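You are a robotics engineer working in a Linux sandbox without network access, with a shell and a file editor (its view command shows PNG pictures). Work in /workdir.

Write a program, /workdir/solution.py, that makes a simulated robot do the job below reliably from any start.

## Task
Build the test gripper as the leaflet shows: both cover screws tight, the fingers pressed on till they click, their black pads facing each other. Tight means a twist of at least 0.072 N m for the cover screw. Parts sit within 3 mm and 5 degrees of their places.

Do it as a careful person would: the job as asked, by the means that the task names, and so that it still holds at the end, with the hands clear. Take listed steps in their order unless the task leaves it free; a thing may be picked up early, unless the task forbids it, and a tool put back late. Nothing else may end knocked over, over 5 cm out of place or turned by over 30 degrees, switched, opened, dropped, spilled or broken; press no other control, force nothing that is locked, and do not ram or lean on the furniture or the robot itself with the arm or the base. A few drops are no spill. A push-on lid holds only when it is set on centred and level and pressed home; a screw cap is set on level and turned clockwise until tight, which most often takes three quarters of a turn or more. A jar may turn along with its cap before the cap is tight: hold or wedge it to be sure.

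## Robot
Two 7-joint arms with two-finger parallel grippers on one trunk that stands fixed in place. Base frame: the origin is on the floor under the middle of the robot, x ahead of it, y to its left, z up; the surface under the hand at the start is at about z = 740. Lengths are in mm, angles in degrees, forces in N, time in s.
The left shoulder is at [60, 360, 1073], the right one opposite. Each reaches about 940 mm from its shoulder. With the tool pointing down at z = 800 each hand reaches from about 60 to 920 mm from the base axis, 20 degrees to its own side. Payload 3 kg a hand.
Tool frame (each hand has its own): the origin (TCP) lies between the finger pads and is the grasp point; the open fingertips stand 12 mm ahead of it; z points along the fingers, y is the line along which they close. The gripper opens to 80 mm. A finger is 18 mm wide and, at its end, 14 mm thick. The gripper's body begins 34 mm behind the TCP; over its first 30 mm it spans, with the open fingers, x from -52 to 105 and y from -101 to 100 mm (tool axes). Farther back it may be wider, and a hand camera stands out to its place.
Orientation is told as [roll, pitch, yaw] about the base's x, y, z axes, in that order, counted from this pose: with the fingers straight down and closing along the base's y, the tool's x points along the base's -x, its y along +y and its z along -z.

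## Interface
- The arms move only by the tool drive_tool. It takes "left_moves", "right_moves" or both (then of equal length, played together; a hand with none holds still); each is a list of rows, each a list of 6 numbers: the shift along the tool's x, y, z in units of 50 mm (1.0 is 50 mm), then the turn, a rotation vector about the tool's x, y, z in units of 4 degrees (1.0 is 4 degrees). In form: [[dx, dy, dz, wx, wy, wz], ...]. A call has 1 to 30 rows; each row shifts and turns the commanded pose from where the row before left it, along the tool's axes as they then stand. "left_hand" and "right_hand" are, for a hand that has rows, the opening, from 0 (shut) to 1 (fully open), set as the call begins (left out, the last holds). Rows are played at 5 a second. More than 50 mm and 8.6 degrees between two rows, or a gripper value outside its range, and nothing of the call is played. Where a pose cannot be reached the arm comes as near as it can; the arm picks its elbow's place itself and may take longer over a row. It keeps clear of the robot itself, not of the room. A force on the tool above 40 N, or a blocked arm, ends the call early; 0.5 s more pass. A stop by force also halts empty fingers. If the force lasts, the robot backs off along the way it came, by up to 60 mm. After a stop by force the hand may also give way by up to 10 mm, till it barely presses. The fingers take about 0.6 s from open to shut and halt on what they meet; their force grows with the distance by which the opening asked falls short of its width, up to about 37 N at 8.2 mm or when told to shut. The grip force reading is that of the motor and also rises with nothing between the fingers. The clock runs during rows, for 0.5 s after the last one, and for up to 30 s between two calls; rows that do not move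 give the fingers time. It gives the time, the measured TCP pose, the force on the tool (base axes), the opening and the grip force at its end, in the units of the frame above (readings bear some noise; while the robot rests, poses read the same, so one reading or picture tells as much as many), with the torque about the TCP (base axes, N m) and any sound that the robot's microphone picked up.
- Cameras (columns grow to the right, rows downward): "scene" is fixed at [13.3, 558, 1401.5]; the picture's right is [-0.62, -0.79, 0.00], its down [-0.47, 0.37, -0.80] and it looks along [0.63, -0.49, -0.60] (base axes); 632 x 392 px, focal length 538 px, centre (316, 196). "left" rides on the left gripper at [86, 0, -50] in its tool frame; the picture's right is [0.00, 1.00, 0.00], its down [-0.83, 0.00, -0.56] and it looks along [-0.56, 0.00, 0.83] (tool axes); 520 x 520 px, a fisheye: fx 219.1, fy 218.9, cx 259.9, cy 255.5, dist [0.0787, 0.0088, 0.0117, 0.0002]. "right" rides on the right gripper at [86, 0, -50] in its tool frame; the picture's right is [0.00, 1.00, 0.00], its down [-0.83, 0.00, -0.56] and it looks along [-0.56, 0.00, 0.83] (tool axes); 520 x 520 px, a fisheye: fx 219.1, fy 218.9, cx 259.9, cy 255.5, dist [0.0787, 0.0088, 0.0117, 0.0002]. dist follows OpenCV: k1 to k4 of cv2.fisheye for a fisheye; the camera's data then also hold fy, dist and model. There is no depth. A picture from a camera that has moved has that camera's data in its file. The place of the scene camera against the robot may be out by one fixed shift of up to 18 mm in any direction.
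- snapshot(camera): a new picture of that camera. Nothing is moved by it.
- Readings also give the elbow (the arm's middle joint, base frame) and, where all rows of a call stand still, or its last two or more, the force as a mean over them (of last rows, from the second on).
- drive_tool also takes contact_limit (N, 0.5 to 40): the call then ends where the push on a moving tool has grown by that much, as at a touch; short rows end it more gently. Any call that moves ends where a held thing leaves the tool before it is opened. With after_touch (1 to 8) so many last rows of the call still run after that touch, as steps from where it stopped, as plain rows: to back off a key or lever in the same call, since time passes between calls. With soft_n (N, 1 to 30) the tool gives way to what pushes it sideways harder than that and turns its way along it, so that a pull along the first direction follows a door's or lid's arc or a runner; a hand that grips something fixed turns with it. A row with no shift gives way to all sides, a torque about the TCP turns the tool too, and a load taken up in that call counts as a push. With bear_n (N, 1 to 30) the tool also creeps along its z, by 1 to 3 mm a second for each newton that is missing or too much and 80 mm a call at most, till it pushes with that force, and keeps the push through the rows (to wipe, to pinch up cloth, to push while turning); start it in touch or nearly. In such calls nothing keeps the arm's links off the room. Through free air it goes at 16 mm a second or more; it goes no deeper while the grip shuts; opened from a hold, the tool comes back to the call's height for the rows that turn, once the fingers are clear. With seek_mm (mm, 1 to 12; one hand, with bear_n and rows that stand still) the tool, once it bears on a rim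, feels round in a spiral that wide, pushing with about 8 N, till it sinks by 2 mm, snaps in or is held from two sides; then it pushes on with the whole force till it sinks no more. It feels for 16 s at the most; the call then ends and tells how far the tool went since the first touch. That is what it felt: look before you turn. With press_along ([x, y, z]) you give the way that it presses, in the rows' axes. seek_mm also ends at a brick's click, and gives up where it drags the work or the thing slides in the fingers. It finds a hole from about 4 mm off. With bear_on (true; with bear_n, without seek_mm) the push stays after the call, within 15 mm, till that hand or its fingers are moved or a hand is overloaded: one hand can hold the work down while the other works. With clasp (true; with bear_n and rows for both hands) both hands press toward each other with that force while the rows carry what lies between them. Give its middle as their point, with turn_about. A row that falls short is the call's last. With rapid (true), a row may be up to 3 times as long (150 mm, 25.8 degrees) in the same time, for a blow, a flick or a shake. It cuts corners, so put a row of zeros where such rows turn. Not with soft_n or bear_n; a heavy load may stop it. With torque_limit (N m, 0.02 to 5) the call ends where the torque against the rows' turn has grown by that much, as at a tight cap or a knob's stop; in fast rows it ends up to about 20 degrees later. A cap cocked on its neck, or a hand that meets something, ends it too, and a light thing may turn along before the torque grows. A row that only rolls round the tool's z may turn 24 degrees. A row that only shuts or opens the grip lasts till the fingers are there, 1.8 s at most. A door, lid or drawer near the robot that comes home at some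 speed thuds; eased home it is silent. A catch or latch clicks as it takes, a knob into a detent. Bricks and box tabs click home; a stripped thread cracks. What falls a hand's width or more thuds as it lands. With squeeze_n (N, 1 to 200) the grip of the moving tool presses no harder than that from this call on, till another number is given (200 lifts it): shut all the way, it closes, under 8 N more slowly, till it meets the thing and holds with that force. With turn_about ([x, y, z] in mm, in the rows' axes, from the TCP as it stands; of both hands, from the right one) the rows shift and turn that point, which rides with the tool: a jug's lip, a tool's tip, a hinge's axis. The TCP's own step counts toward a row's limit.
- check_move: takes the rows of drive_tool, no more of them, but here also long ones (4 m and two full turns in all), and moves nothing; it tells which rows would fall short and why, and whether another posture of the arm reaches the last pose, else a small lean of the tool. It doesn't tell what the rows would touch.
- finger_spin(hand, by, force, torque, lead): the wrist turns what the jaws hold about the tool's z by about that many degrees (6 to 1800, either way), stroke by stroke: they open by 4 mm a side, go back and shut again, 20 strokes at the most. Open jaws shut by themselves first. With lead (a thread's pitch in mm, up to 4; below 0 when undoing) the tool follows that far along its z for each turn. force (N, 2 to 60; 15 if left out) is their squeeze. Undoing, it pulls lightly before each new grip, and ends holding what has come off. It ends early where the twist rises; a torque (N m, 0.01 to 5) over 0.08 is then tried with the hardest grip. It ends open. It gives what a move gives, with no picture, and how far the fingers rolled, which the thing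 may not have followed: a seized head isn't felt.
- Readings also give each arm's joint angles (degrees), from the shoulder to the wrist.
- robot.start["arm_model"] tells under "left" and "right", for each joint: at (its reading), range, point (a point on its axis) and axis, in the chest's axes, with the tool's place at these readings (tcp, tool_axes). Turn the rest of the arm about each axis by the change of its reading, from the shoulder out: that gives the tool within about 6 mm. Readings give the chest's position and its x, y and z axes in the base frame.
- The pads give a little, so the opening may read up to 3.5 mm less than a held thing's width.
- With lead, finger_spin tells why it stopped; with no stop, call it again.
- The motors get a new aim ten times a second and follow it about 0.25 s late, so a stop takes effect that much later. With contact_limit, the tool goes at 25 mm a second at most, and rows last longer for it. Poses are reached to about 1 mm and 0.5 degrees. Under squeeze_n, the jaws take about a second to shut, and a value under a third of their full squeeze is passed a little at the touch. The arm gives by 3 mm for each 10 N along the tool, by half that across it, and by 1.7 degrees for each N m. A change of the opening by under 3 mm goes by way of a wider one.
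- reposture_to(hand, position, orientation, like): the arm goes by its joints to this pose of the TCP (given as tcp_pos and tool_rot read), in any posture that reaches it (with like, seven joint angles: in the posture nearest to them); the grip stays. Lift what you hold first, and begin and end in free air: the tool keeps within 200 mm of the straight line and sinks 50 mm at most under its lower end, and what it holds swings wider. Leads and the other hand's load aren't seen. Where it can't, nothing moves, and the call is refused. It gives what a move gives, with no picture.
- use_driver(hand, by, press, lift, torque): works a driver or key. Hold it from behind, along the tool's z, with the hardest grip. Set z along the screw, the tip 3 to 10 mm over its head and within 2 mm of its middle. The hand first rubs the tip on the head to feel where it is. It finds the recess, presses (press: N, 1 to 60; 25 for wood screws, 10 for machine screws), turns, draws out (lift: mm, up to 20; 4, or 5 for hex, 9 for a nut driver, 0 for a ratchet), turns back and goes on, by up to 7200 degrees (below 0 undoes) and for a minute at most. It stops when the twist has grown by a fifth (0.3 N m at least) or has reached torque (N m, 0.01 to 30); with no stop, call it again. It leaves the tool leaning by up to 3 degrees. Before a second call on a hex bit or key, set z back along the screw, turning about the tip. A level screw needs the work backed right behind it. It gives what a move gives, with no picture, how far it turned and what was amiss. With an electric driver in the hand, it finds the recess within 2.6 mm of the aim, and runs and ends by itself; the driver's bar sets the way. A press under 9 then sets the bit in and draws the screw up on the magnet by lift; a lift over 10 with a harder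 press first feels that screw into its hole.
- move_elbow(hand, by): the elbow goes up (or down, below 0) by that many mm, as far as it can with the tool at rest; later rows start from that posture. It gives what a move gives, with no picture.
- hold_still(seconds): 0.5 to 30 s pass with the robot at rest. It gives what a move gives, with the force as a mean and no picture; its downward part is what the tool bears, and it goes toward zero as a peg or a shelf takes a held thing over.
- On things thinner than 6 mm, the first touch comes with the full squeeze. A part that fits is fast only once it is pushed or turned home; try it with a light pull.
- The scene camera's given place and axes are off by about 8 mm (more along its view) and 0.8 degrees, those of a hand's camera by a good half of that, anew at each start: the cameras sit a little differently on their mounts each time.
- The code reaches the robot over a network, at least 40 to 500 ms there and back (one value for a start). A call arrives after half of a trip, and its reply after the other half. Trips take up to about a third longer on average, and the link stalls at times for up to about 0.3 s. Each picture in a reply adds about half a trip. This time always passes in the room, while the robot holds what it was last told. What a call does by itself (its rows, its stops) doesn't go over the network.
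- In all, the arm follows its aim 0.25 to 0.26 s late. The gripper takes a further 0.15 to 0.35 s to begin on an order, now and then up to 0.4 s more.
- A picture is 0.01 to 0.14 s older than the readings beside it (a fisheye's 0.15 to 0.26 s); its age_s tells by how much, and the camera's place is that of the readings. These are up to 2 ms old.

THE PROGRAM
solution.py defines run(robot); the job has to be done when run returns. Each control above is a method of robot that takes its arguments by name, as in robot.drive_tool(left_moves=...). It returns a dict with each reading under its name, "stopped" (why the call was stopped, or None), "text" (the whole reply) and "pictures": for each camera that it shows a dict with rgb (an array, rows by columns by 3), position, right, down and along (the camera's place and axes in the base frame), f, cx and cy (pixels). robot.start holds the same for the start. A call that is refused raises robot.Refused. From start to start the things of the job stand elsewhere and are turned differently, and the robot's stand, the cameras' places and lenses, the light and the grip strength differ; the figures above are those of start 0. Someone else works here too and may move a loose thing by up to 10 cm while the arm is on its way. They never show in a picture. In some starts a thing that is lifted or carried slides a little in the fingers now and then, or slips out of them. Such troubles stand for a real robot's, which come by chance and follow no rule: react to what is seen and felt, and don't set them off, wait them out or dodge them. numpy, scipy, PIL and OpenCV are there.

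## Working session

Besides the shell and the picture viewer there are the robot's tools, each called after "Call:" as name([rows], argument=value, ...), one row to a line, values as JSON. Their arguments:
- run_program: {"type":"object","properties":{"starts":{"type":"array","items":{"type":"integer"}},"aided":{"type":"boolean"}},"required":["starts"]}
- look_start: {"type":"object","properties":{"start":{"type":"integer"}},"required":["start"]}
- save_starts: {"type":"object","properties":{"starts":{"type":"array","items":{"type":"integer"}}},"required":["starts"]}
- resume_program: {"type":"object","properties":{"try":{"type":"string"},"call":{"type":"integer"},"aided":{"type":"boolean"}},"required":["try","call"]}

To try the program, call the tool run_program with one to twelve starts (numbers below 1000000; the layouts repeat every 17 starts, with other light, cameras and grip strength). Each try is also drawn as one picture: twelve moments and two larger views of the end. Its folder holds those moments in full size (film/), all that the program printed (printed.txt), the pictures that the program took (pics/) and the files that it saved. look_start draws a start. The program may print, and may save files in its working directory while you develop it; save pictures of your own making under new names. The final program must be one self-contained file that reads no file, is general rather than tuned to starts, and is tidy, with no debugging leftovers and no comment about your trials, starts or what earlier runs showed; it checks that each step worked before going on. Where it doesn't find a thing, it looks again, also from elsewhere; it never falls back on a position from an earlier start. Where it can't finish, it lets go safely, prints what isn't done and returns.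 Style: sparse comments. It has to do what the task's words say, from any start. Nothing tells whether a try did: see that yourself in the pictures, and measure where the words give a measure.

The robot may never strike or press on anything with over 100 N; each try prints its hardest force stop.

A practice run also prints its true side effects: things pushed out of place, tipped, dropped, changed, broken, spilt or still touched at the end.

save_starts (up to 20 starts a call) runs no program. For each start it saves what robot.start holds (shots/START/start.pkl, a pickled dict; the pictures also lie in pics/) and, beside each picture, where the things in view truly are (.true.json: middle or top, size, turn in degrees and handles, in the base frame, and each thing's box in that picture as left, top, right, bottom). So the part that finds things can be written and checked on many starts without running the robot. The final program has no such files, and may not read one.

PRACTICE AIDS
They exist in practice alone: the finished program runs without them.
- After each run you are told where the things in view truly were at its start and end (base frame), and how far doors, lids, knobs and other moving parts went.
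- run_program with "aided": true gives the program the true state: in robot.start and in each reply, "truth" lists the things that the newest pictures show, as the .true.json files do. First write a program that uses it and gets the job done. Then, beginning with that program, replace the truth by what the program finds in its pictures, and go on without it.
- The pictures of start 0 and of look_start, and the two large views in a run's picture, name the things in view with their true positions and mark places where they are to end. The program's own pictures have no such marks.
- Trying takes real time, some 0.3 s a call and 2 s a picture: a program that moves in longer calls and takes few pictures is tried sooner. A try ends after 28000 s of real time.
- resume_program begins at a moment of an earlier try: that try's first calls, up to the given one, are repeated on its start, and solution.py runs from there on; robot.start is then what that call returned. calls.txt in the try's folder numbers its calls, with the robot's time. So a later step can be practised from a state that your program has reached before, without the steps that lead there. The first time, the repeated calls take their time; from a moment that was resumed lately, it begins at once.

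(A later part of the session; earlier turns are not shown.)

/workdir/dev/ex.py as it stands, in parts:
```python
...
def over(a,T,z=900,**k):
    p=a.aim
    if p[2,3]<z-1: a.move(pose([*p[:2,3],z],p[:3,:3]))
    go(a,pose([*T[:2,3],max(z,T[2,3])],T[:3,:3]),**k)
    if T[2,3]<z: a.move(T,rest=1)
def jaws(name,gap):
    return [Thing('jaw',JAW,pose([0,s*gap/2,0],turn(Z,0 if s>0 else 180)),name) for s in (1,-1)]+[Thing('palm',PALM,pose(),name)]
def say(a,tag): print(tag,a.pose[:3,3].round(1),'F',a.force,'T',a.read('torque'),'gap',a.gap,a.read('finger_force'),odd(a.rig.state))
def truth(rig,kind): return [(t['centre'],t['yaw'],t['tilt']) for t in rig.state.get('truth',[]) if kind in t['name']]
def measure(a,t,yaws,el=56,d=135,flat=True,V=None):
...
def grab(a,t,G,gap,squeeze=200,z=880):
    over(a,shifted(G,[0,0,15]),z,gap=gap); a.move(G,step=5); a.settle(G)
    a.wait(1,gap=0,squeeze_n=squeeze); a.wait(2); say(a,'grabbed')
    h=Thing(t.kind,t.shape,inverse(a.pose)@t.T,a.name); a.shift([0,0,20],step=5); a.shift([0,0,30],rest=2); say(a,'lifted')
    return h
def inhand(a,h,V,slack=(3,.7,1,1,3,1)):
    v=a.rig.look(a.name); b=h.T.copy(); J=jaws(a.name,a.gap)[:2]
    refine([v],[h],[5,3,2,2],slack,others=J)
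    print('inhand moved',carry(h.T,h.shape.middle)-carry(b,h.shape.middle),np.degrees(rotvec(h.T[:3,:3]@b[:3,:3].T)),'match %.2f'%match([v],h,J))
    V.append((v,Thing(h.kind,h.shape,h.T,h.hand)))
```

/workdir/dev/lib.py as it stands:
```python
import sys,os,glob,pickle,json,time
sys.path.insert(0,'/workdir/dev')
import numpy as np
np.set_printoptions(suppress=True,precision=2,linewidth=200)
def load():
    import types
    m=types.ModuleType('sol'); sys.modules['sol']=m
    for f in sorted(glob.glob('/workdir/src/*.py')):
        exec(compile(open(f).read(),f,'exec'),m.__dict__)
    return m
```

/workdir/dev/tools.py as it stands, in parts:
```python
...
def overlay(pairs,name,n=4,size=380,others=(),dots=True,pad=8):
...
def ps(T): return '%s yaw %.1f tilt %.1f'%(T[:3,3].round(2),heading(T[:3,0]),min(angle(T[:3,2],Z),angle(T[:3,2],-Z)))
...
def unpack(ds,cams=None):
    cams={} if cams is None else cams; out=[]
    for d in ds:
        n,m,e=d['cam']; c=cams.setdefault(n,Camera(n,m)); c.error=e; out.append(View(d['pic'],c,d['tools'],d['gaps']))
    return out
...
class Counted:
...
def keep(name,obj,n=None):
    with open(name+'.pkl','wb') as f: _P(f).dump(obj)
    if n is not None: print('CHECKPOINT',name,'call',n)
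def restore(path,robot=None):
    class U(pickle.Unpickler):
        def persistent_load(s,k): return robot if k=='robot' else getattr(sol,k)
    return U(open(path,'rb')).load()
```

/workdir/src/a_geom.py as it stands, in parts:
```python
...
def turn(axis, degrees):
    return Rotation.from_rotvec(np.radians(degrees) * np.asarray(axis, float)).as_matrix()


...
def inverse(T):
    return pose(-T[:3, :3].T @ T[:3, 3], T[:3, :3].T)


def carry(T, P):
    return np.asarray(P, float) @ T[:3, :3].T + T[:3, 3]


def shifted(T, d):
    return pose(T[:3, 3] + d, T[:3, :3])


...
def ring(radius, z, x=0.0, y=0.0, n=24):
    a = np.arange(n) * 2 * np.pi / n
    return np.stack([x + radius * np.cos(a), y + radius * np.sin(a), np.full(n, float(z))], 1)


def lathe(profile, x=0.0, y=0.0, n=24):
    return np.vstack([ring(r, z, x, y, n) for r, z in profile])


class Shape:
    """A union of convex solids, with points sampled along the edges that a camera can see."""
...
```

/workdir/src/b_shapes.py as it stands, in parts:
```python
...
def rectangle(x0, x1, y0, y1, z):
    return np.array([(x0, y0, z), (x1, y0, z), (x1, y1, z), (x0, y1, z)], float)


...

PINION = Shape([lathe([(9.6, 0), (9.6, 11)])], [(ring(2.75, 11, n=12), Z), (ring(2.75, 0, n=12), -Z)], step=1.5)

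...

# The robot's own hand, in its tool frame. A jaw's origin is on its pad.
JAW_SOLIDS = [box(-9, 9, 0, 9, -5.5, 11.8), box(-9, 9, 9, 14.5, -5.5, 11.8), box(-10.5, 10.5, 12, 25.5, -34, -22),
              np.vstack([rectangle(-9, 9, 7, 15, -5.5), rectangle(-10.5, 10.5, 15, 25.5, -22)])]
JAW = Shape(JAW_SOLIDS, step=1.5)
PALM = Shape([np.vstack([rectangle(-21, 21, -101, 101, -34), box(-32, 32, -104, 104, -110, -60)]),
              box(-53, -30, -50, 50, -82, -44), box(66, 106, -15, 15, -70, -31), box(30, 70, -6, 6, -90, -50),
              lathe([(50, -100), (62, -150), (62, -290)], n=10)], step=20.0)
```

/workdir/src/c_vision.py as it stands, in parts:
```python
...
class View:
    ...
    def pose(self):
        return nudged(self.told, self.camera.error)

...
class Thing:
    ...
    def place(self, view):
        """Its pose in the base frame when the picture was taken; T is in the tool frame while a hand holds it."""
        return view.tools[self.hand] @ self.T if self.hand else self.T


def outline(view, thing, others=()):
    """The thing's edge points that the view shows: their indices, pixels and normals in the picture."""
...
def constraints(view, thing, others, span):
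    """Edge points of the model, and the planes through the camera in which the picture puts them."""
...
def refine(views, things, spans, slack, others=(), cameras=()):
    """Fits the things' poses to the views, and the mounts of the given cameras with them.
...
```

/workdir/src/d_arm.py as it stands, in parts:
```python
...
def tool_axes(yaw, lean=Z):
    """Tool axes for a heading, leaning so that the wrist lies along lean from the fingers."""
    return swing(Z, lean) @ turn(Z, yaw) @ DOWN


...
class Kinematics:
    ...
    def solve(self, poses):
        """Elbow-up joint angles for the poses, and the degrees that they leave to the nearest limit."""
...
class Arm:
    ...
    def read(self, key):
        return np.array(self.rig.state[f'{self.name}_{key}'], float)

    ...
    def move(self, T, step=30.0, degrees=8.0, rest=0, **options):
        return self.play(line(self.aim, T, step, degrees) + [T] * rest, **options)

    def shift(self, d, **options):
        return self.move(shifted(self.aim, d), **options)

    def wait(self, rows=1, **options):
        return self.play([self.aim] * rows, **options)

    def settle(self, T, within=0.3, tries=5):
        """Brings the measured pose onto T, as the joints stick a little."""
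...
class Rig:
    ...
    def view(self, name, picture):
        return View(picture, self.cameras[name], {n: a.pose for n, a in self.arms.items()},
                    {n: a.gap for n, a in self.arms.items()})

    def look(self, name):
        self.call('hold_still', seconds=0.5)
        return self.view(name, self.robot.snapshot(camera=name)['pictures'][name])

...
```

Call:
run_program(starts=[3], aided=true)

```text
start 3: the program ran to its end; ended at 122 s after 86 calls; force stops 0; side effects: none; picture: runs/007_start3/film.png
truly, at the start (base frame, mm): gripper body middle [581.0, -82.0, 776.0], turned -179.0 degrees; pinion middle [417.0, -7.0, 755.0], turned 103.0 degrees; red cover middle [627.0, -304.0, 761.0], turned -90.0 degrees; jaw rack middle [674.0, 124.0, 767.0], turned 103.0 degrees; jaw rack middle [743.0, -36.0, 757.0], turned 72.0 degrees; gripper finger middle [380.0, 81.0, 783.0], turned 12.0 degrees; cover screw middle [384.0, -16.0, 759.0], turned 46.0 degrees; gripper finger middle [438.0, 194.0, 783.0], turned -129.0 degrees; cover screw middle [413.0, -87.0, 759.0], turned -17.0 degrees; kit screwdriver middle [457.0, -274.0, 765.0], turned -90.0 degrees; gripper kit board middle [531.0, -104.0, 749.0], turned -90.0 degrees
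truly, at the end (base frame, mm): gripper body middle [560.0, 0.0, 776.0], turned -90.0 degrees; pinion middle [480.0, -2.0, 755.0], turned 47.0 degrees; red cover middle [627.0, -304.0, 761.0], turned -90.0 degrees; jaw rack middle [674.0, 124.0, 767.0], turned 103.0 degrees; jaw rack middle [743.0, -36.0, 757.0], turned 72.0 degrees; gripper finger middle [380.0, 81.0, 783.0], turned 12.0 degrees; cover screw middle [384.0, -16.0, 759.0], turned 46.0 degrees; gripper finger middle [438.0, 194.0, 783.0], turned -129.0 degrees; cover screw middle [413.0, -87.0, 759.0], turned -17.0 degrees; gripper kit board middle [531.0, -104.0, 749.0], turned -90.0 degrees; kit screwdriver middle [457.0, -274.0, 765.0], turned -90.0 degrees; leaflet middle [918.0, -5.0, 873.0], turned -91.0 degrees
[581.04 -81.73 796.25] yaw -178.8 tilt 0.1 [array([ 1.75, -2.38, -0.02,  0.31, -0.75,  0.06]), array([-0.2 ,  1.39, -7.43,  0.09,  0.16,  0.1 ])] 0.7971679662965248
grabbed [581.1 -81.8 784.1] F [0.8 1.2 0.2] T [-0.15 -0.05 -0.04] gap 53.8 22.6 []
lifted [581.7 -81.5 834.8] F [ 0.1  0.5 -7.4] T [ 0.02  0.02 -0.04] gap 53.8 23.5 []
above [559.8   0.3 787.6] F [-1.  1. -7.] T [-0.02  0.    0.03] gap 53.8 23.3 []
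down [560.3   0.2 784.4] F [ 0.7 -0.1 -6.1] T [-0.04  0.04  0.01] gap 53.8 22.8 ["stopped in row 4 (right hand): the force on the tool changed by as much as was asked; the commanded pose now lies on the row's line, as far along as the tool got"]
measured body [560.28   0.23 797.04] yaw -90.3 tilt 0.3 match 0.73
measured pinion [417.47  -6.09 749.56] yaw 103.1 tilt 0.0 match 0.49
grabbed [417.3  -5.8 763.4] F [-0.2 -0.9 -0.3] T [ 0.07 -0.02  0.  ] gap 18.6 23.0 []
lifted [417.5  -5.2 813.3] F [-0.2 -0.7 -0.7] T [-0.05  0.01  0.01] gap 18.6 23.2 []
inhand moved [-1.9   0.15 -0.05] [ 0.02 -0.03  0.  ] match 0.46
fail ['heard: thud', 'stopped in row 11 (right hand): the held thing left the tool; the commanded pose is now the measured one']
over axle [559.2   0.5 813.6] F [ 0.7  0.  -0.2] T [0.03 0.   0.04] gap 0.1 16.7 []
[558.59   0.28 813.83]
CHECKPOINT pin call 81
down [559.6  -0.2 806.8] F [-0.2  0.4 -0.1] T [0.03 0.03 0.03] gap 0.1 16.6 ["stopped in row 9 (right hand): the force on the tool changed by as much as was asked; the commanded pose now lies on the row's line, as far along as the tool got"]
pinion at [ 0.52  1.04 -4.03]
[([480.0, -2.0, 755.0], 47.0, 0)] [([560.0, 0.0, 776.0], -90.0, 0)]
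CHECKPOINT pin_done call 86
```

```bash
cd /workdir; head -12 runs/007*/printed.txt; tail -2 runs/007*/calls.txt; cp runs/007*/o.png /tmp/a.png
```

```text
[581.04 -81.73 796.25] yaw -178.8 tilt 0.1 [array([ 1.75, -2.38, -0.02,  0.31, -0.75,  0.06]), array([-0.2 ,  1.39, -7.43,  0.09,  0.16,  0.1 ])] 0.7971679662965248
grabbed [581.1 -81.8 784.1] F [0.8 1.2 0.2] T [-0.15 -0.05 -0.04] gap 53.8 22.6 []
lifted [581.7 -81.5 834.8] F [ 0.1  0.5 -7.4] T [ 0.02  0.02 -0.04] gap 53.8 23.5 []
above [559.8   0.3 787.6] F [-1.  1. -7.] T [-0.02  0.    0.03] gap 53.8 23.3 []
down [560.3   0.2 784.4] F [ 0.7 -0.1 -6.1] T [-0.04  0.04  0.01] gap 53.8 22.8 ["stopped in row 4 (right hand): the force on the tool changed by as much as was asked; the commanded pose now lies on the row's line, as far along as the tool got"]
measured body [560.28   0.23 797.04] yaw -90.3 tilt 0.3 match 0.73
measured pinion [417.47  -6.09 749.56] yaw 103.1 tilt 0.0 match 0.49
grabbed [417.3  -5.8 763.4] F [-0.2 -0.9 -0.3] T [ 0.07 -0.02  0.  ] gap 18.6 23.0 []
lifted [417.5  -5.2 813.3] F [-0.2 -0.7 -0.7] T [-0.05  0.01  0.01] gap 18.6 23.2 []
inhand moved [-1.9   0.15 -0.05] [ 0.02 -0.03  0.  ] match 0.46
fail ['heard: thud', 'stopped in row 11 (right hand): the held thing left the tool; the commanded pose is now the measured one']
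over axle [559.2   0.5 813.6] F [ 0.7  0.  -0.2] T [0.03 0.   0.04] gap 0.1 16.7 []
85 122.1 s hold_still
86 122.3 s snapshot
```

View /tmp/a.png

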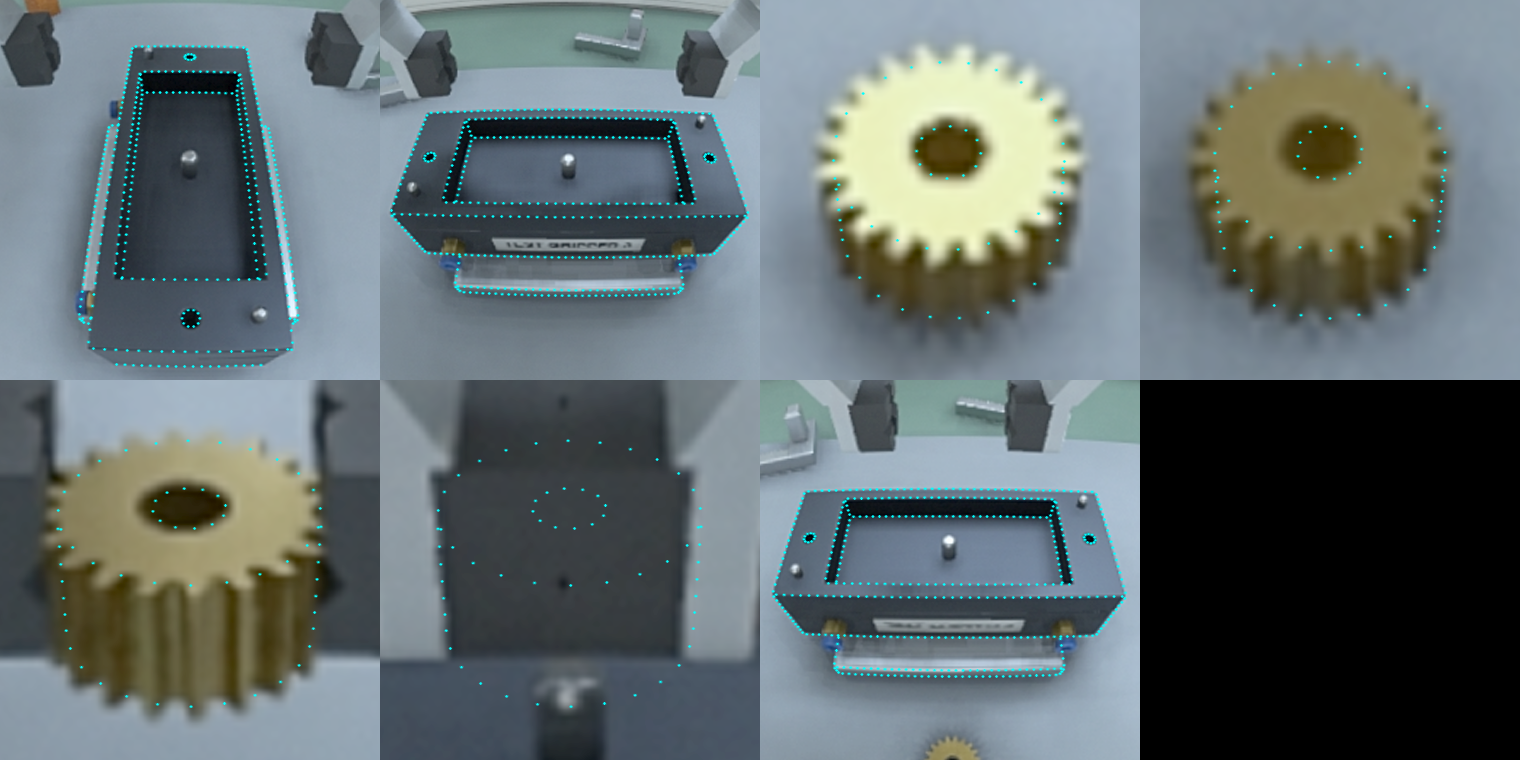

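```bash
cd /workdir && python - <<'EOF'
s=open('src/b_shapes.py').read()
s=s.replace("Shape([lathe([(9.6, 0), (9.6, 11)])], [(ring(2.75, 11, n=12), Z), (ring(2.75, 0, n=12), -Z)], step=1.5)","Shape([lathe([(10.6, 0), (10.6, 11)], n=20)], [(ring(3.15, 11, n=40), Z), (ring(3.15, 0, n=40), -Z)], step=2.0)")
open('src/b_shapes.py','w').write(s)
EOF
cat > solution.py <<'EOF'
import sys; sys.path.insert(0,'/workdir/dev')
from ex import *
def run(robot):
    robot=Counted(robot,86)
    print(list(robot.start))
    rig,T=restore('/workdir/runs/007_start3/pin_done.pkl',robot); L,R=rig.arms['left'],rig.arms['right']; O=[]
    get=lambda k:[t for t in T if t.kind==k]
    body=get('body')[0]; body.T=pose([560.2,0.1,796],turn(Z,-90.2))
    p=get('pinion')[0]; p.T=pose([480,-2,750]); R.wait(1,gap=80); measure(R,p,[0,90],V=O)
    h=grab(R,p,pose(p.T[:3,3]+[0,0,14],tool_axes(90)),36); inhand(R,h,O,(3,.7,.3,.5,.5,.5))
    c=carry(h.T,[0,0,0]); Rt=tool_axes(0); G=pose(carry(body.T,[0,0,3])-Rt@c,Rt)
    over(R,shifted(G,[0,0,8]),830); R.move(G,step=4); R.settle(G); say(R,'over axle'); print(G[:3,3]); inhand(R,h,O,(3,.7,.3,.5,.5,.5))
    keep('pin',(rig,T,h),robot.n)
    R.shift([0,0,-17],step=1.5,contact_limit=6); say(R,'down'); print('pinion at',carry(inverse(body.T)@R.pose,c))
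    R.wait(1,gap=32); R.shift([0,0,50]); O.append((rig.look('right'),body)); print(truth(rig,'pinion'),truth(rig,'body'))
    keep('pin_done',(rig,T),robot.n)
    R.wait(1,gap=80)
    for i,r in enumerate(sorted(get('rack'),key=lambda t:t.T[1,3])):
        if i==0: yaws=[72,160]; gy=72+180-90+180
        else: yaws=[103,30]; gy=103
        if i==0: gy=72
        measure(R,r,yaws,V=O,d=150)
        G=r.T@pose([0,0,30],tool_axes(0)); 
        h=grab(R,r,G,30); inhand(R,h,O)
        goal=body.T@pose(R=turn(Z,180 if i==0 else 0))@pose([-35,0,3]); G=goal@inverse(h.T)
        if i==1: 
            over(R,pose(G[:3,3]+[0,0,20],R.aim[:3,:3]),860)
        over(R,shifted(G,[0,0,8]),860); R.move(G,step=4); R.settle(G); say(R,'over pocket'); inhand(R,h,O)
        keep('rack%d'%i,(rig,T,h),robot.n)
        R.shift([0,0,-17],step=1.5,contact_limit=6); say(R,'down'); print('rack at',ps(inverse(body.T)@R.pose@h.T))
        R.wait(1,gap=26); R.shift([0,0,50]); R.wait(1,gap=80); O.append((rig.look('right'),body)); print(truth(rig,'pinion'),truth(rig,'rack'))
        keep('rack%d_done'%i,(rig,T),robot.n)
    overlay(O,'o.png',5,300)
EOF
```

```text
(no output)
```

Call:
resume_program(try="007_start3", call=86, aided=true)

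```text
start 3: the program ran to its end; ended at 264 s after 113 calls; force stops 0; side effects: none; picture: runs/008_start3/film.png
truly, at the start (base frame, mm): gripper body middle [581.0, -82.0, 776.0], turned -179.0 degrees; pinion middle [417.0, -7.0, 755.0], turned 103.0 degrees; red cover middle [627.0, -304.0, 761.0], turned -90.0 degrees; jaw rack middle [674.0, 124.0, 767.0], turned 103.0 degrees; jaw rack middle [743.0, -36.0, 757.0], turned 72.0 degrees; gripper finger middle [380.0, 81.0, 783.0], turned 12.0 degrees; cover screw middle [384.0, -16.0, 759.0], turned 46.0 degrees; gripper finger middle [438.0, 194.0, 783.0], turned -129.0 degrees; cover screw middle [413.0, -87.0, 759.0], turned -17.0 degrees; kit screwdriver middle [457.0, -274.0, 765.0], turned -90.0 degrees; gripper kit board middle [531.0, -104.0, 749.0], turned -90.0 degrees
truly, at the end (base frame, mm): gripper body middle [560.0, 0.0, 776.0], turned -90.0 degrees; pinion middle [560.0, 0.0, 789.0], turned -43.0 degrees; red cover middle [627.0, -304.0, 761.0], turned -90.0 degrees; jaw rack middle [560.0, 12.0, 801.0], turned -89.0 degrees; jaw rack middle [561.0, -16.0, 801.0], turned 90.0 degrees; gripper finger middle [380.0, 81.0, 783.0], turned 12.0 degrees; cover screw middle [384.0, -16.0, 759.0], turned 46.0 degrees; gripper finger middle [438.0, 194.0, 783.0], turned -129.0 degrees; cover screw middle [413.0, -87.0, 759.0], turned -17.0 degrees; gripper kit board middle [531.0, -104.0, 749.0], turned -90.0 degrees; kit screwdriver middle [457.0, -274.0, 765.0], turned -90.0 degrees; leaflet middle [918.0, -5.0, 873.0], turned -91.0 degrees
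', 'right_finger_force', 'right_joint angles', 'right_elbow', 'chest position', 'chest axes', 'taken', 'truth', 'pictures', 'arm_model']
measured pinion [480.26  -1.3  750.51] yaw -0.4 tilt 0.0 match 0.79
grabbed [480.6  -1.9 764.1] F [-0.4  0.1  0.6] T [-0.03  0.02  0.04] gap 18.6 23.3 []
lifted [479.4  -2.  814.2] F [ 0.6 -0.7 -0.4] T [-0.04  0.    0.02] gap 18.6 22.9 []
inhand moved [-1.13 -0.03 -0.04] [-0. -0.  0.] match 0.83
over axle [558.6  -0.6 812.3] F [-0.9  0.8  0.1] T [-0.01 -0.02  0.02] gap 18.6 23.1 []
[558.55  -0.2  812.56]
inhand moved [ 0.09 -0.01 -0.04] [-0.02 -0.02  0.  ] match 0.84
CHECKPOINT pin call 120
down [559.7  -0.1 798.1] F [ 1.4 -0.6  2.9] T [-0.01 -0.03  0.01] gap 18.6 22.6 []
pinion at [ -0.13   1.15 -11.46]
[([560.0, 0.0, 789.0], -43.0, 0)] [([560.0, 0.0, 776.0], -90.0, 0)]
CHECKPOINT pin_done call 125
measured rack [736.78 -54.81 740.39] yaw 71.8 tilt 0.1 match 0.70
grabbed [736.9 -53.9 770. ] F [-0.3  1.   0.3] T [ 0.    0.05 -0.01] gap 13.2 23.0 []
lifted [735.8 -55.1 820.1] F [ 0.4  0.6 -0.6] T [-0.01  0.02  0.  ] gap 13.2 23.5 []
inhand moved [-2.04  0.3  -0.27] [ 0.35 -3.57  0.05] match 0.56
over pocket [560.7 -35.2 830.4] F [ 0.1  0.5 -0.3] T [ 0.04 -0.01 -0.02] gap 13.2 23.1 []
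inhand moved [ 1.19  0.27 -1.55] [ 0.15 -1.22  0.09] match 0.77
CHECKPOINT rack0 call 159
down [560.9 -34.9 815.2] F [ 1.6 -1.2  3.5] T [ 0.11  0.01 -0.04] gap 13.2 22.7 []
rack at [ 35.21   0.53 -10.19] yaw 179.6 tilt 1.6
[([560.0, 0.0, 789.0], -43.0, 0)] [([674.0, 124.0, 767.0], 103.0, 0), ([561.0, -16.0, 801.0], 90.0, 0)]
CHECKPOINT rack0_done call 165
measured rack [677.62 104.62 750.24] yaw 102.3 tilt 0.1 match 0.67
grabbed [677.7 104.4 780.4] F [0.5 0.8 0.2] T [-0.02  0.    0.02] gap 13.5 23.1 []
lifted [677.8 104.7 830.4] F [ 0.8 -0.4  0. ] T [ 0.01 -0.02  0.01] gap 13.5 23.0 []
inhand moved [-2.24  0.14 -0.1 ] [ 0.78 -3.14 -0.01] match 0.56
over pocket [560.2  36.8 830.4] F [ 0.2 -0.3 -0.1] T [ 0.01 -0.01  0.02] gap 13.5 23.2 []
inhand moved [ 0.23  0.16 -0.78] [-0.42 -2.66  0.18] match 0.65
CHECKPOINT rack1 call 193
down [560.6  36.9 825.8] F [ 0.4 -0.8  0. ] T [0.01 0.01 0.01] gap 13.5 23.0 ["stopped in row 7 (right hand): the force on the tool changed by as much as was asked; the commanded pose now lies on the row's line, as far along as the tool got"]
rack at [-34.54   0.98  -1.52] yaw -0.4 tilt 2.6
[([560.0, 0.0, 789.0], -43.0, 0)] [([560.0, 12.0, 801.0], -89.0, 0), ([561.0, -16.0, 801.0], 90.0, 0)]
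CHECKPOINT rack1_done call 199
```

```bash
cd /workdir; head -22 runs/008*/printed.txt | cut -c1-220; tail -2 runs/008*/calls.txt; cp runs/008*/o.png /tmp/a.png
```

```text
['stopped', 'text', 'clock', 'left_tcp_pos', 'left_tool_rot', 'left_wrist_force', 'left_torque', 'left_finger_gap', 'left_finger_force', 'left_joint angles', 'left_elbow', 'right_tcp_pos', 'right_tool_rot', 'right_wrist_
measured pinion [480.26  -1.3  750.51] yaw -0.4 tilt 0.0 match 0.79
grabbed [480.6  -1.9 764.1] F [-0.4  0.1  0.6] T [-0.03  0.02  0.04] gap 18.6 23.3 []
lifted [479.4  -2.  814.2] F [ 0.6 -0.7 -0.4] T [-0.04  0.    0.02] gap 18.6 22.9 []
inhand moved [-1.13 -0.03 -0.04] [-0. -0.  0.] match 0.83
over axle [558.6  -0.6 812.3] F [-0.9  0.8  0.1] T [-0.01 -0.02  0.02] gap 18.6 23.1 []
[558.55  -0.2  812.56]
inhand moved [ 0.09 -0.01 -0.04] [-0.02 -0.02  0.  ] match 0.84
CHECKPOINT pin call 120
down [559.7  -0.1 798.1] F [ 1.4 -0.6  2.9] T [-0.01 -0.03  0.01] gap 18.6 22.6 []
pinion at [ -0.13   1.15 -11.46]
[([560.0, 0.0, 789.0], -43.0, 0)] [([560.0, 0.0, 776.0], -90.0, 0)]
CHECKPOINT pin_done call 125
measured rack [736.78 -54.81 740.39] yaw 71.8 tilt 0.1 match 0.70
grabbed [736.9 -53.9 770. ] F [-0.3  1.   0.3] T [ 0.    0.05 -0.01] gap 13.2 23.0 []
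lifted [735.8 -55.1 820.1] F [ 0.4  0.6 -0.6] T [-0.01  0.02  0.  ] gap 13.2 23.5 []
inhand moved [-2.04  0.3  -0.27] [ 0.35 -3.57  0.05] match 0.56
over pocket [560.7 -35.2 830.4] F [ 0.1  0.5 -0.3] T [ 0.04 -0.01 -0.02] gap 13.2 23.1 []
inhand moved [ 1.19  0.27 -1.55] [ 0.15 -1.22  0.09] match 0.77
CHECKPOINT rack0 call 159
down [560.9 -34.9 815.2] F [ 1.6 -1.2  3.5] T [ 0.11  0.01 -0.04] gap 13.2 22.7 []
rack at [ 35.21   0.53 -10.19] yaw 179.6 tilt 1.6
198 263.4 s hold_still
199 263.6 s snapshot
```

View /tmp/a.png

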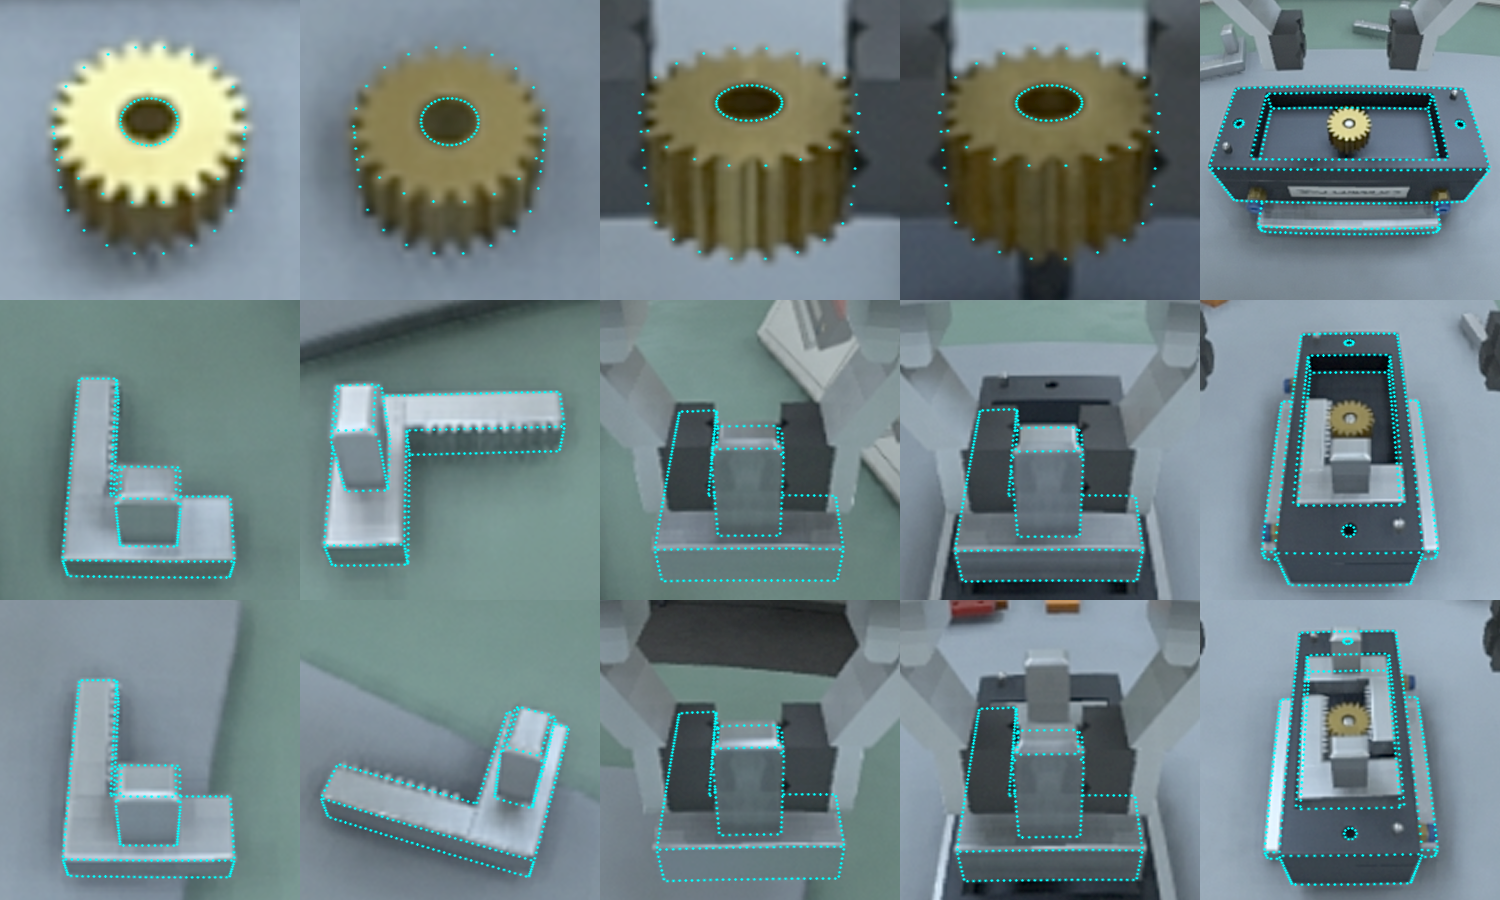

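```bash
cd /workdir
cat >> dev/tools.py <<'EOF'
def edge_report(pairs,span=2.5,least=20,others=lambda v:()):
    S=pairs[0][1].shape; acc={}
    for v,tt in pairs:
        sh=outline(v,tt,others(v))[0]; o=constraints(v,tt,others(v),span)
        if o is None: continue
        P,m,w=o; T=inverse(v.pose)@tt.place(v); C=carry(T,P); r=(C*m).sum(1); mo=m@T[:3,:3]
        for i,k in enumerate(sh):
            tg=S.tangents[k]; tg=tg*np.sign(tg[np.abs(tg).argmax()]); foot=S.points[k]-tg*(S.points[k]@tg)
            acc.setdefault((tuple(tg.round(2)+0.),tuple(foot.round(1)+0.)),[]).append(np.r_[mo[i],r[i],w[i]])
    for key in sorted(acc):
        a=np.array(acc[key])
        if len(a)<least: continue
        w=a[:,4].copy();d=np.zeros(3)
        for _ in range(8):
            ww=w/(1+((a[:,:3]@d+a[:,3])/.3)**2); d=-np.linalg.solve(a[:,:3].T@(a[:,:3]*ww[:,None])+np.eye(3)*.5,a[:,:3].T@(a[:,3]*ww))
        print('  dir',np.array(key[0]),'at',np.array(key[1]),'d',d,'n',len(a),'w %.2f'%(ww.mean()))
EOF
cat > /tmp/t.py <<'EOF'
import sys; sys.path.insert(0,'/workdir/dev')
from ex import *
from base import rot_of
cams={}
V=unpack(pickle.load(open('runs/006_start3/views.pkl','rb')),cams)
body=Thing('body',BODY,pose([581.1,-81.8,796],turn(Z,-178.7)))
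refine(V[:12],[body],[3,2,2,2],[1,1,.001,.001,.001,1],cameras=[cams[h] for h in HANDS])
print(ps(body.T),[cams[h].error*[1,1,1,57,57,57] for h in HANDS])
L=pickle.load(open('runs/004_start0/log.pkl','rb')); s0=pickle.load(open('shots/0/start.pkl','rb'))
class Rb: start=s0
rig=Rig(Rb); W=[]
for t,c,r,l in L: rig.state=l; W.append(rig.view(c,r['pictures'][c]))
b0=Thing('body',BODY,pose([655,-81,796],turn(Z,180))); rig.cameras['right'].error[:3]=[1.4,.5,-5]
refine(W[:15],[b0],[5,3,2,2,2],[1,1,.001,.001,.001,1],cameras=[rig.cameras['right']]); print(rig.cameras['right'].error*[1,1,1,57,57,57])
for name,vs in (('r3',V[:6]),('l3',V[6:12]),('r0',W[:15:2])):
    n=vs[0].camera.name; J=jaws(n,80)[:2]
    refine(vs,J,[4,3,2,2],[5,5,5,.01,.01,.01]); print(name,[j.T[:3,3] for j in J])
pairs=[(v,j) for v in V[:12]+W[:6]+V[17:19] for j in jaws(v.camera.name,v.gaps[v.camera.name])[:2]]+[(v,j) for v in V[12:17] for j in jaws('right',v.gaps['right'])[:2]]*3
edge_report(pairs,3,60)
overlay([pairs[i] for i in (0,1,12,25,36,42)],'/tmp/a.png',3,450)
EOF
python /tmp/t.py
```

```text
[581.08 -81.81 796.  ] yaw -178.6 tilt 0.0 [array([ 1.81, -3.31,  0.25,  0.09, -0.76, -0.13]), array([-0.67,  0.93, -7.14,  0.03,  0.28, -0.19])]
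[ 1.17  0.7  -5.48  0.    0.19 -0.01]
r3 [array([-1.34, 40.96,  0.11]), array([ -1.6 , -40.54,   0.16])]
l3 [array([-0.93, 40.61, -0.29]), array([ -1.62, -40.45,  -0.07])]
r0 [array([-1.06, 40.9 ,  0.24]), array([ -1.52, -40.53,   0.25])]
  dir [-0.08 -0.54  0.84] at [8.  7.9 5.7] d [-0.32  0.12 -0.04] n 455 w 0.45
  dir [-0.08 -0.43  0.9 ] at [8.3 3.2 2.3] d [0.24 0.83 0.32] n 724 w 0.33
  dir [0. 0. 1.] at [-10.5  12.    0. ] d [ 0.85 -0.34 -0.05] n 512 w 0.31
  dir [0. 0. 1.] at [-10.5  25.5   0. ] d [ 0.44 -0.3  -0.06] n 280 w 0.53
  dir [0. 0. 1.] at [-9.  0.  0.] d [ 1.08  0.13 -0.14] n 704 w 0.37
  dir [0. 0. 1.] at [-9.  14.5  0. ] d [ 0.6  -0.01 -0.08] n 385 w 0.39
  dir [0. 0. 1.] at [9. 0. 0.] d [ 0.03  0.13 -0.12] n 693 w 0.34
  dir [0. 0. 1.] at [ 9.  14.5  0. ] d [-0.19  0.27 -0.03] n 385 w 0.52
  dir [0. 0. 1.] at [10.5 12.   0. ] d [ 0.28 -0.32 -0.06] n 512 w 0.29
  dir [0. 0. 1.] at [10.5 25.5  0. ] d [ 0.04 -0.02 -0.04] n 280 w 0.51
  dir [0. 1. 0.] at [-10.5   0.  -34. ] d [ 1.61 -0.05  0.16] n 549 w 0.31
  dir [0. 1. 0.] at [-9.   0.  -5.5] d [ 0.24 -0.02 -0.67] n 450 w 0.25
  dir [0. 1. 0.] at [-9.   0.  11.8] d [-0.23 -0.01 -0.51] n 261 w 0.18
  dir [0. 1. 0.] at [ 9.   0.  -5.5] d [-0.14 -0.02 -0.68] n 421 w 0.31
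  dir [0. 1. 0.] at [ 9.   0.  11.8] d [-0.3  -0.01 -0.17] n 261 w 0.18
  dir [0. 1. 0.] at [ 10.5   0.  -34. ] d [-0.72 -0.05 -0.03] n 549 w 0.33
  dir [0. 1. 0.] at [ 10.5   0.  -22. ] d [ 0.54 -0.01 -0.66] n 264 w 0.09
  dir [ 0.08 -0.54  0.84] at [-8.   7.9  5.7] d [ 0.92  0.14 -0.11] n 455 w 0.39
  dir [ 0.08 -0.43  0.9 ] at [-8.3  3.2  2.3] d [0.52 0.94 0.33] n 725 w 0.33
  dir [1. 0. 0.] at [ 0.   0.  -5.5] d [ 0.11 -0.29 -1.13] n 624 w 0.21
  dir [1. 0. 0.] at [ 0.   0.  11.8] d [ 0.12  0.06 -1.03] n 663 w 0.45
  dir [1. 0. 0.] at [ 0.   7.  -5.5] d [-0.17  0.2  -1.57] n 624 w 0.20
  dir [1. 0. 0.] at [  0.  12. -34.] d [0.03 1.29 0.59] n 777 w 0.16
  dir [1. 0. 0.] at [  0.  12. -22.] d [-0.05  1.55  1.44] n 728 w 0.12
  dir [1. 0. 0.] at [ 0.  14.5 11.8] d [0.   0.31 0.76] n 72 w 0.41
  dir [1. 0. 0.] at [ 0.  15.  -5.5] d [-0.   -0.03 -0.64] n 72 w 0.07
  dir [1. 0. 0.] at [  0.   25.5 -34. ] d [0.01 0.36 0.44] n 815 w 0.16
  dir [1. 0. 0.] at [  0.   25.5 -22. ] d [-0.    0.08  0.05] n 168 w 0.02
```

View /tmp/a.png

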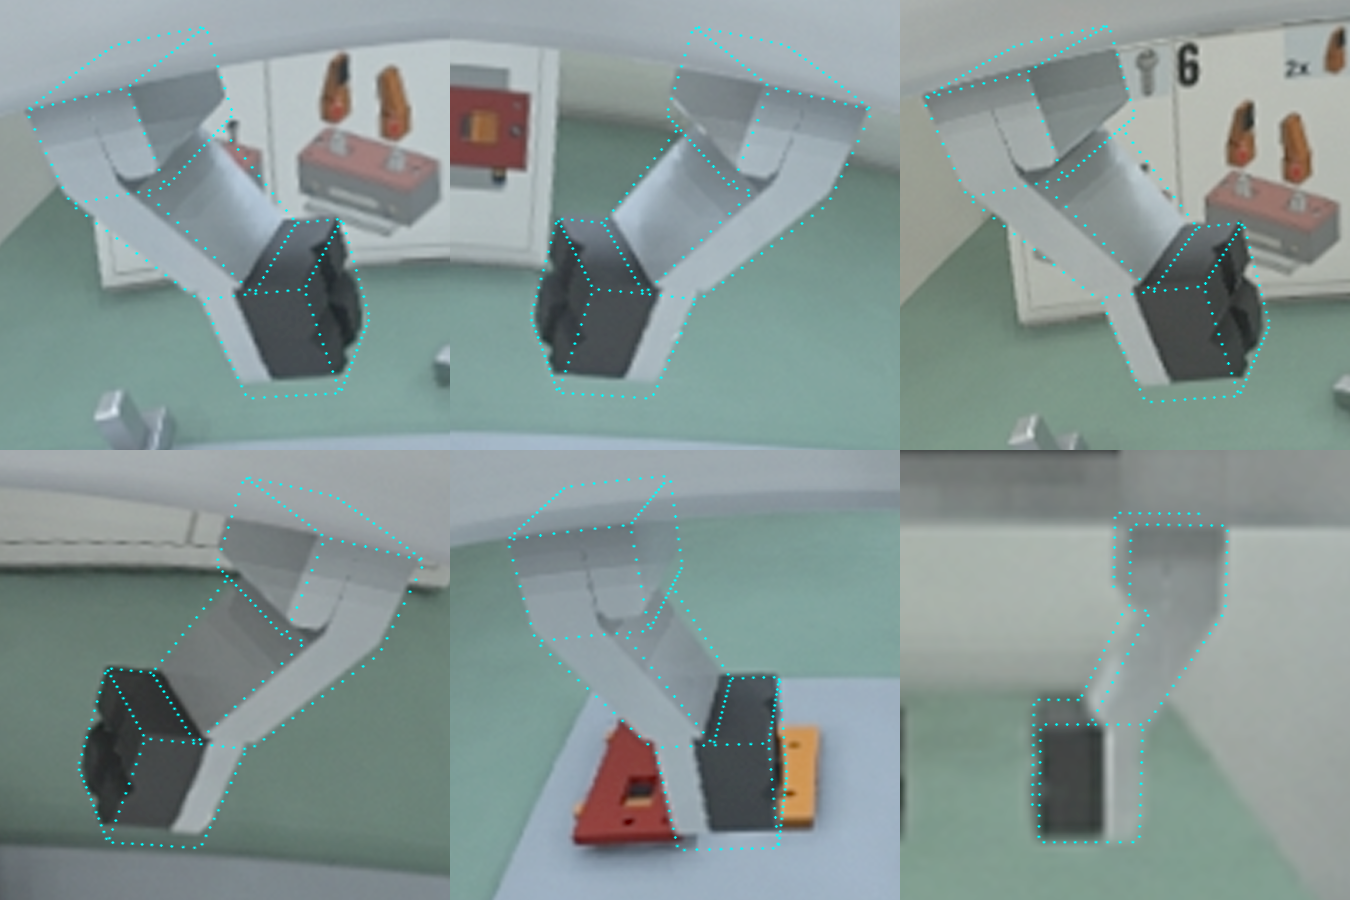

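```bash
cd /workdir && python - <<'EOF'
s=open('src/b_shapes.py').read()
i=s.index("# The robot's own hand")
s=s[:i]+'''# The robot's own hand, in its tool frame. A jaw's origin is on its pad.
JAW = Shape([box(-8.7, 8.7, 0.3, 14.7, -6.3, 11), box(-10.5, 10.5, 12, 25.5, -34, -22),
             np.vstack([rectangle(-9, 9, 8, 15, -6), rectangle(-10.5, 10.5, 15, 25.5, -22)])], step=20.0)
PALM = Shape([np.vstack([rectangle(-21, 21, -101, 101, -34), box(-32, 32, -104, 104, -110, -60)]),
              box(-53, -30, -50, 50, -82, -44), box(66, 106, -15, 15, -70, -31), box(30, 70, -6, 6, -90, -50),
              lathe([(50, -100), (62, -150), (62, -290)], n=10)], step=20.0)

# The lines of the open jaws that the hand's own camera sees clearly.
JAW_LINES = [((8.5, 41, 10.6), (8.5, 48.5, 10.6)), ((-8.5, 41, -6.3), (-8.5, 48.5, -6.3)),
             ((8.5, 49, -5), (8.5, 49, 9.5)), ((8.5, 54.7, -4), (8.5, 54.7, 9.5)),
             ((8, 49, -6.3), (-7, 49, -6.3)), ((9, 56.5, -8), (10.2, 64, -20)), ((10.5, 65.5, -24), (10.5, 65.5, -32))]
OPEN_JAWS = Shape([box(-1, 1, -1, 1, -200, -199)],
                  [(np.array(ends) * (1, s, 1), X) for ends in JAW_LINES for s in (-1, 1)], step=2.0)
'''
open('src/b_shapes.py','w').write(s)
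EOF
cat > /tmp/t2.py <<'EOF'
exec(open('/tmp/t.py').read().split("for name,vs")[0])
for name,vs in (('r3',V[:6]),('l3',V[6:12]),('r0',W[:15:2])):
    n=vs[0].camera.name; J=Thing('j',OPEN_JAWS,pose(),n); out=[]
    for e in JAW_LINES:
      o=[]
      for s in (-1,1):
        S=Shape([box(-1,1,-1,1,-200,-199)],[(np.array(e)*(1,s,1),X)],step=1.); t=Thing('j',S,pose(),n); ds=[]
        for v in vs:
            P,m,w=constraints(v,t,(),2.5); T=inverse(v.pose)@t.place(v); r=(carry(T,P)*m).sum(1); ds+=list((-r[:,None]*(m@T[:3,:3]))[w>.3]*(1,s,1))
        o.append(np.median(ds,0))
      out.append(np.r_[np.mean(o,0),np.linalg.norm(o[0]-o[1])/2])
    print(name); print(np.array(out))
    globals().setdefault('allo',[]).append(out)
d=np.mean(allo,0)[:,:3]
print([tuple(map(tuple,(np.array(e)+k).round(2).tolist())) for e,k in zip(JAW_LINES,d)])
EOF
python /tmp/t2.py
```

```text
[581.08 -81.81 796.  ] yaw -178.6 tilt 0.0 [array([ 1.81, -3.31,  0.25,  0.09, -0.76, -0.13]), array([-0.67,  0.93, -7.14,  0.03,  0.28, -0.19])]
[ 1.17  0.7  -5.48  0.    0.19 -0.01]
r3
[[-0.73 -0.   -0.91  0.09]
 [-0.05 -0.   -0.09  0.  ]
 [ 0.29  0.47 -0.    0.24]
 [-0.05 -0.08 -0.    0.21]
 [ 0.   -0.25  0.24  0.18]
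 [-0.16 -0.14 -0.11  0.21]
 [-0.15 -0.18 -0.    0.3 ]]
l3
[[-0.69 -0.   -0.97  0.01]
 [-0.03 -0.   -0.08  0.07]
 [ 0.26  0.42 -0.    0.23]
 [-0.1  -0.14 -0.    0.25]
 [ 0.   -0.19  0.23  0.13]
 [-0.24 -0.22 -0.16  0.26]
 [-0.24 -0.28 -0.    0.28]]
r0
[[-0.65 -0.   -0.82  0.12]
 [ 0.06 -0.    0.13  0.06]
 [ 0.31  0.5  -0.    0.29]
 [-0.01 -0.01 -0.    0.25]
 [ 0.   -0.34  0.35  0.16]
 [-0.07 -0.06 -0.04  0.29]
 [-0.1  -0.12 -0.    0.37]]
[((7.81, 41.0, 9.7), (7.81, 48.5, 9.7)), ((-8.51, 41.0, -6.31), (-8.51, 48.5, -6.31)), ((8.78, 49.46, -5.0), (8.78, 49.46, 9.5)), ((8.45, 54.62, -4.0), (8.45, 54.62, 9.5)), ((8.0, 48.74, -6.02), (-7.0, 48.74, -6.02)), ((8.85, 56.36, -8.1), (10.05, 63.86, -20.1)), ((10.34, 65.3, -24.0), (10.34, 65.3, -32.0))]
```

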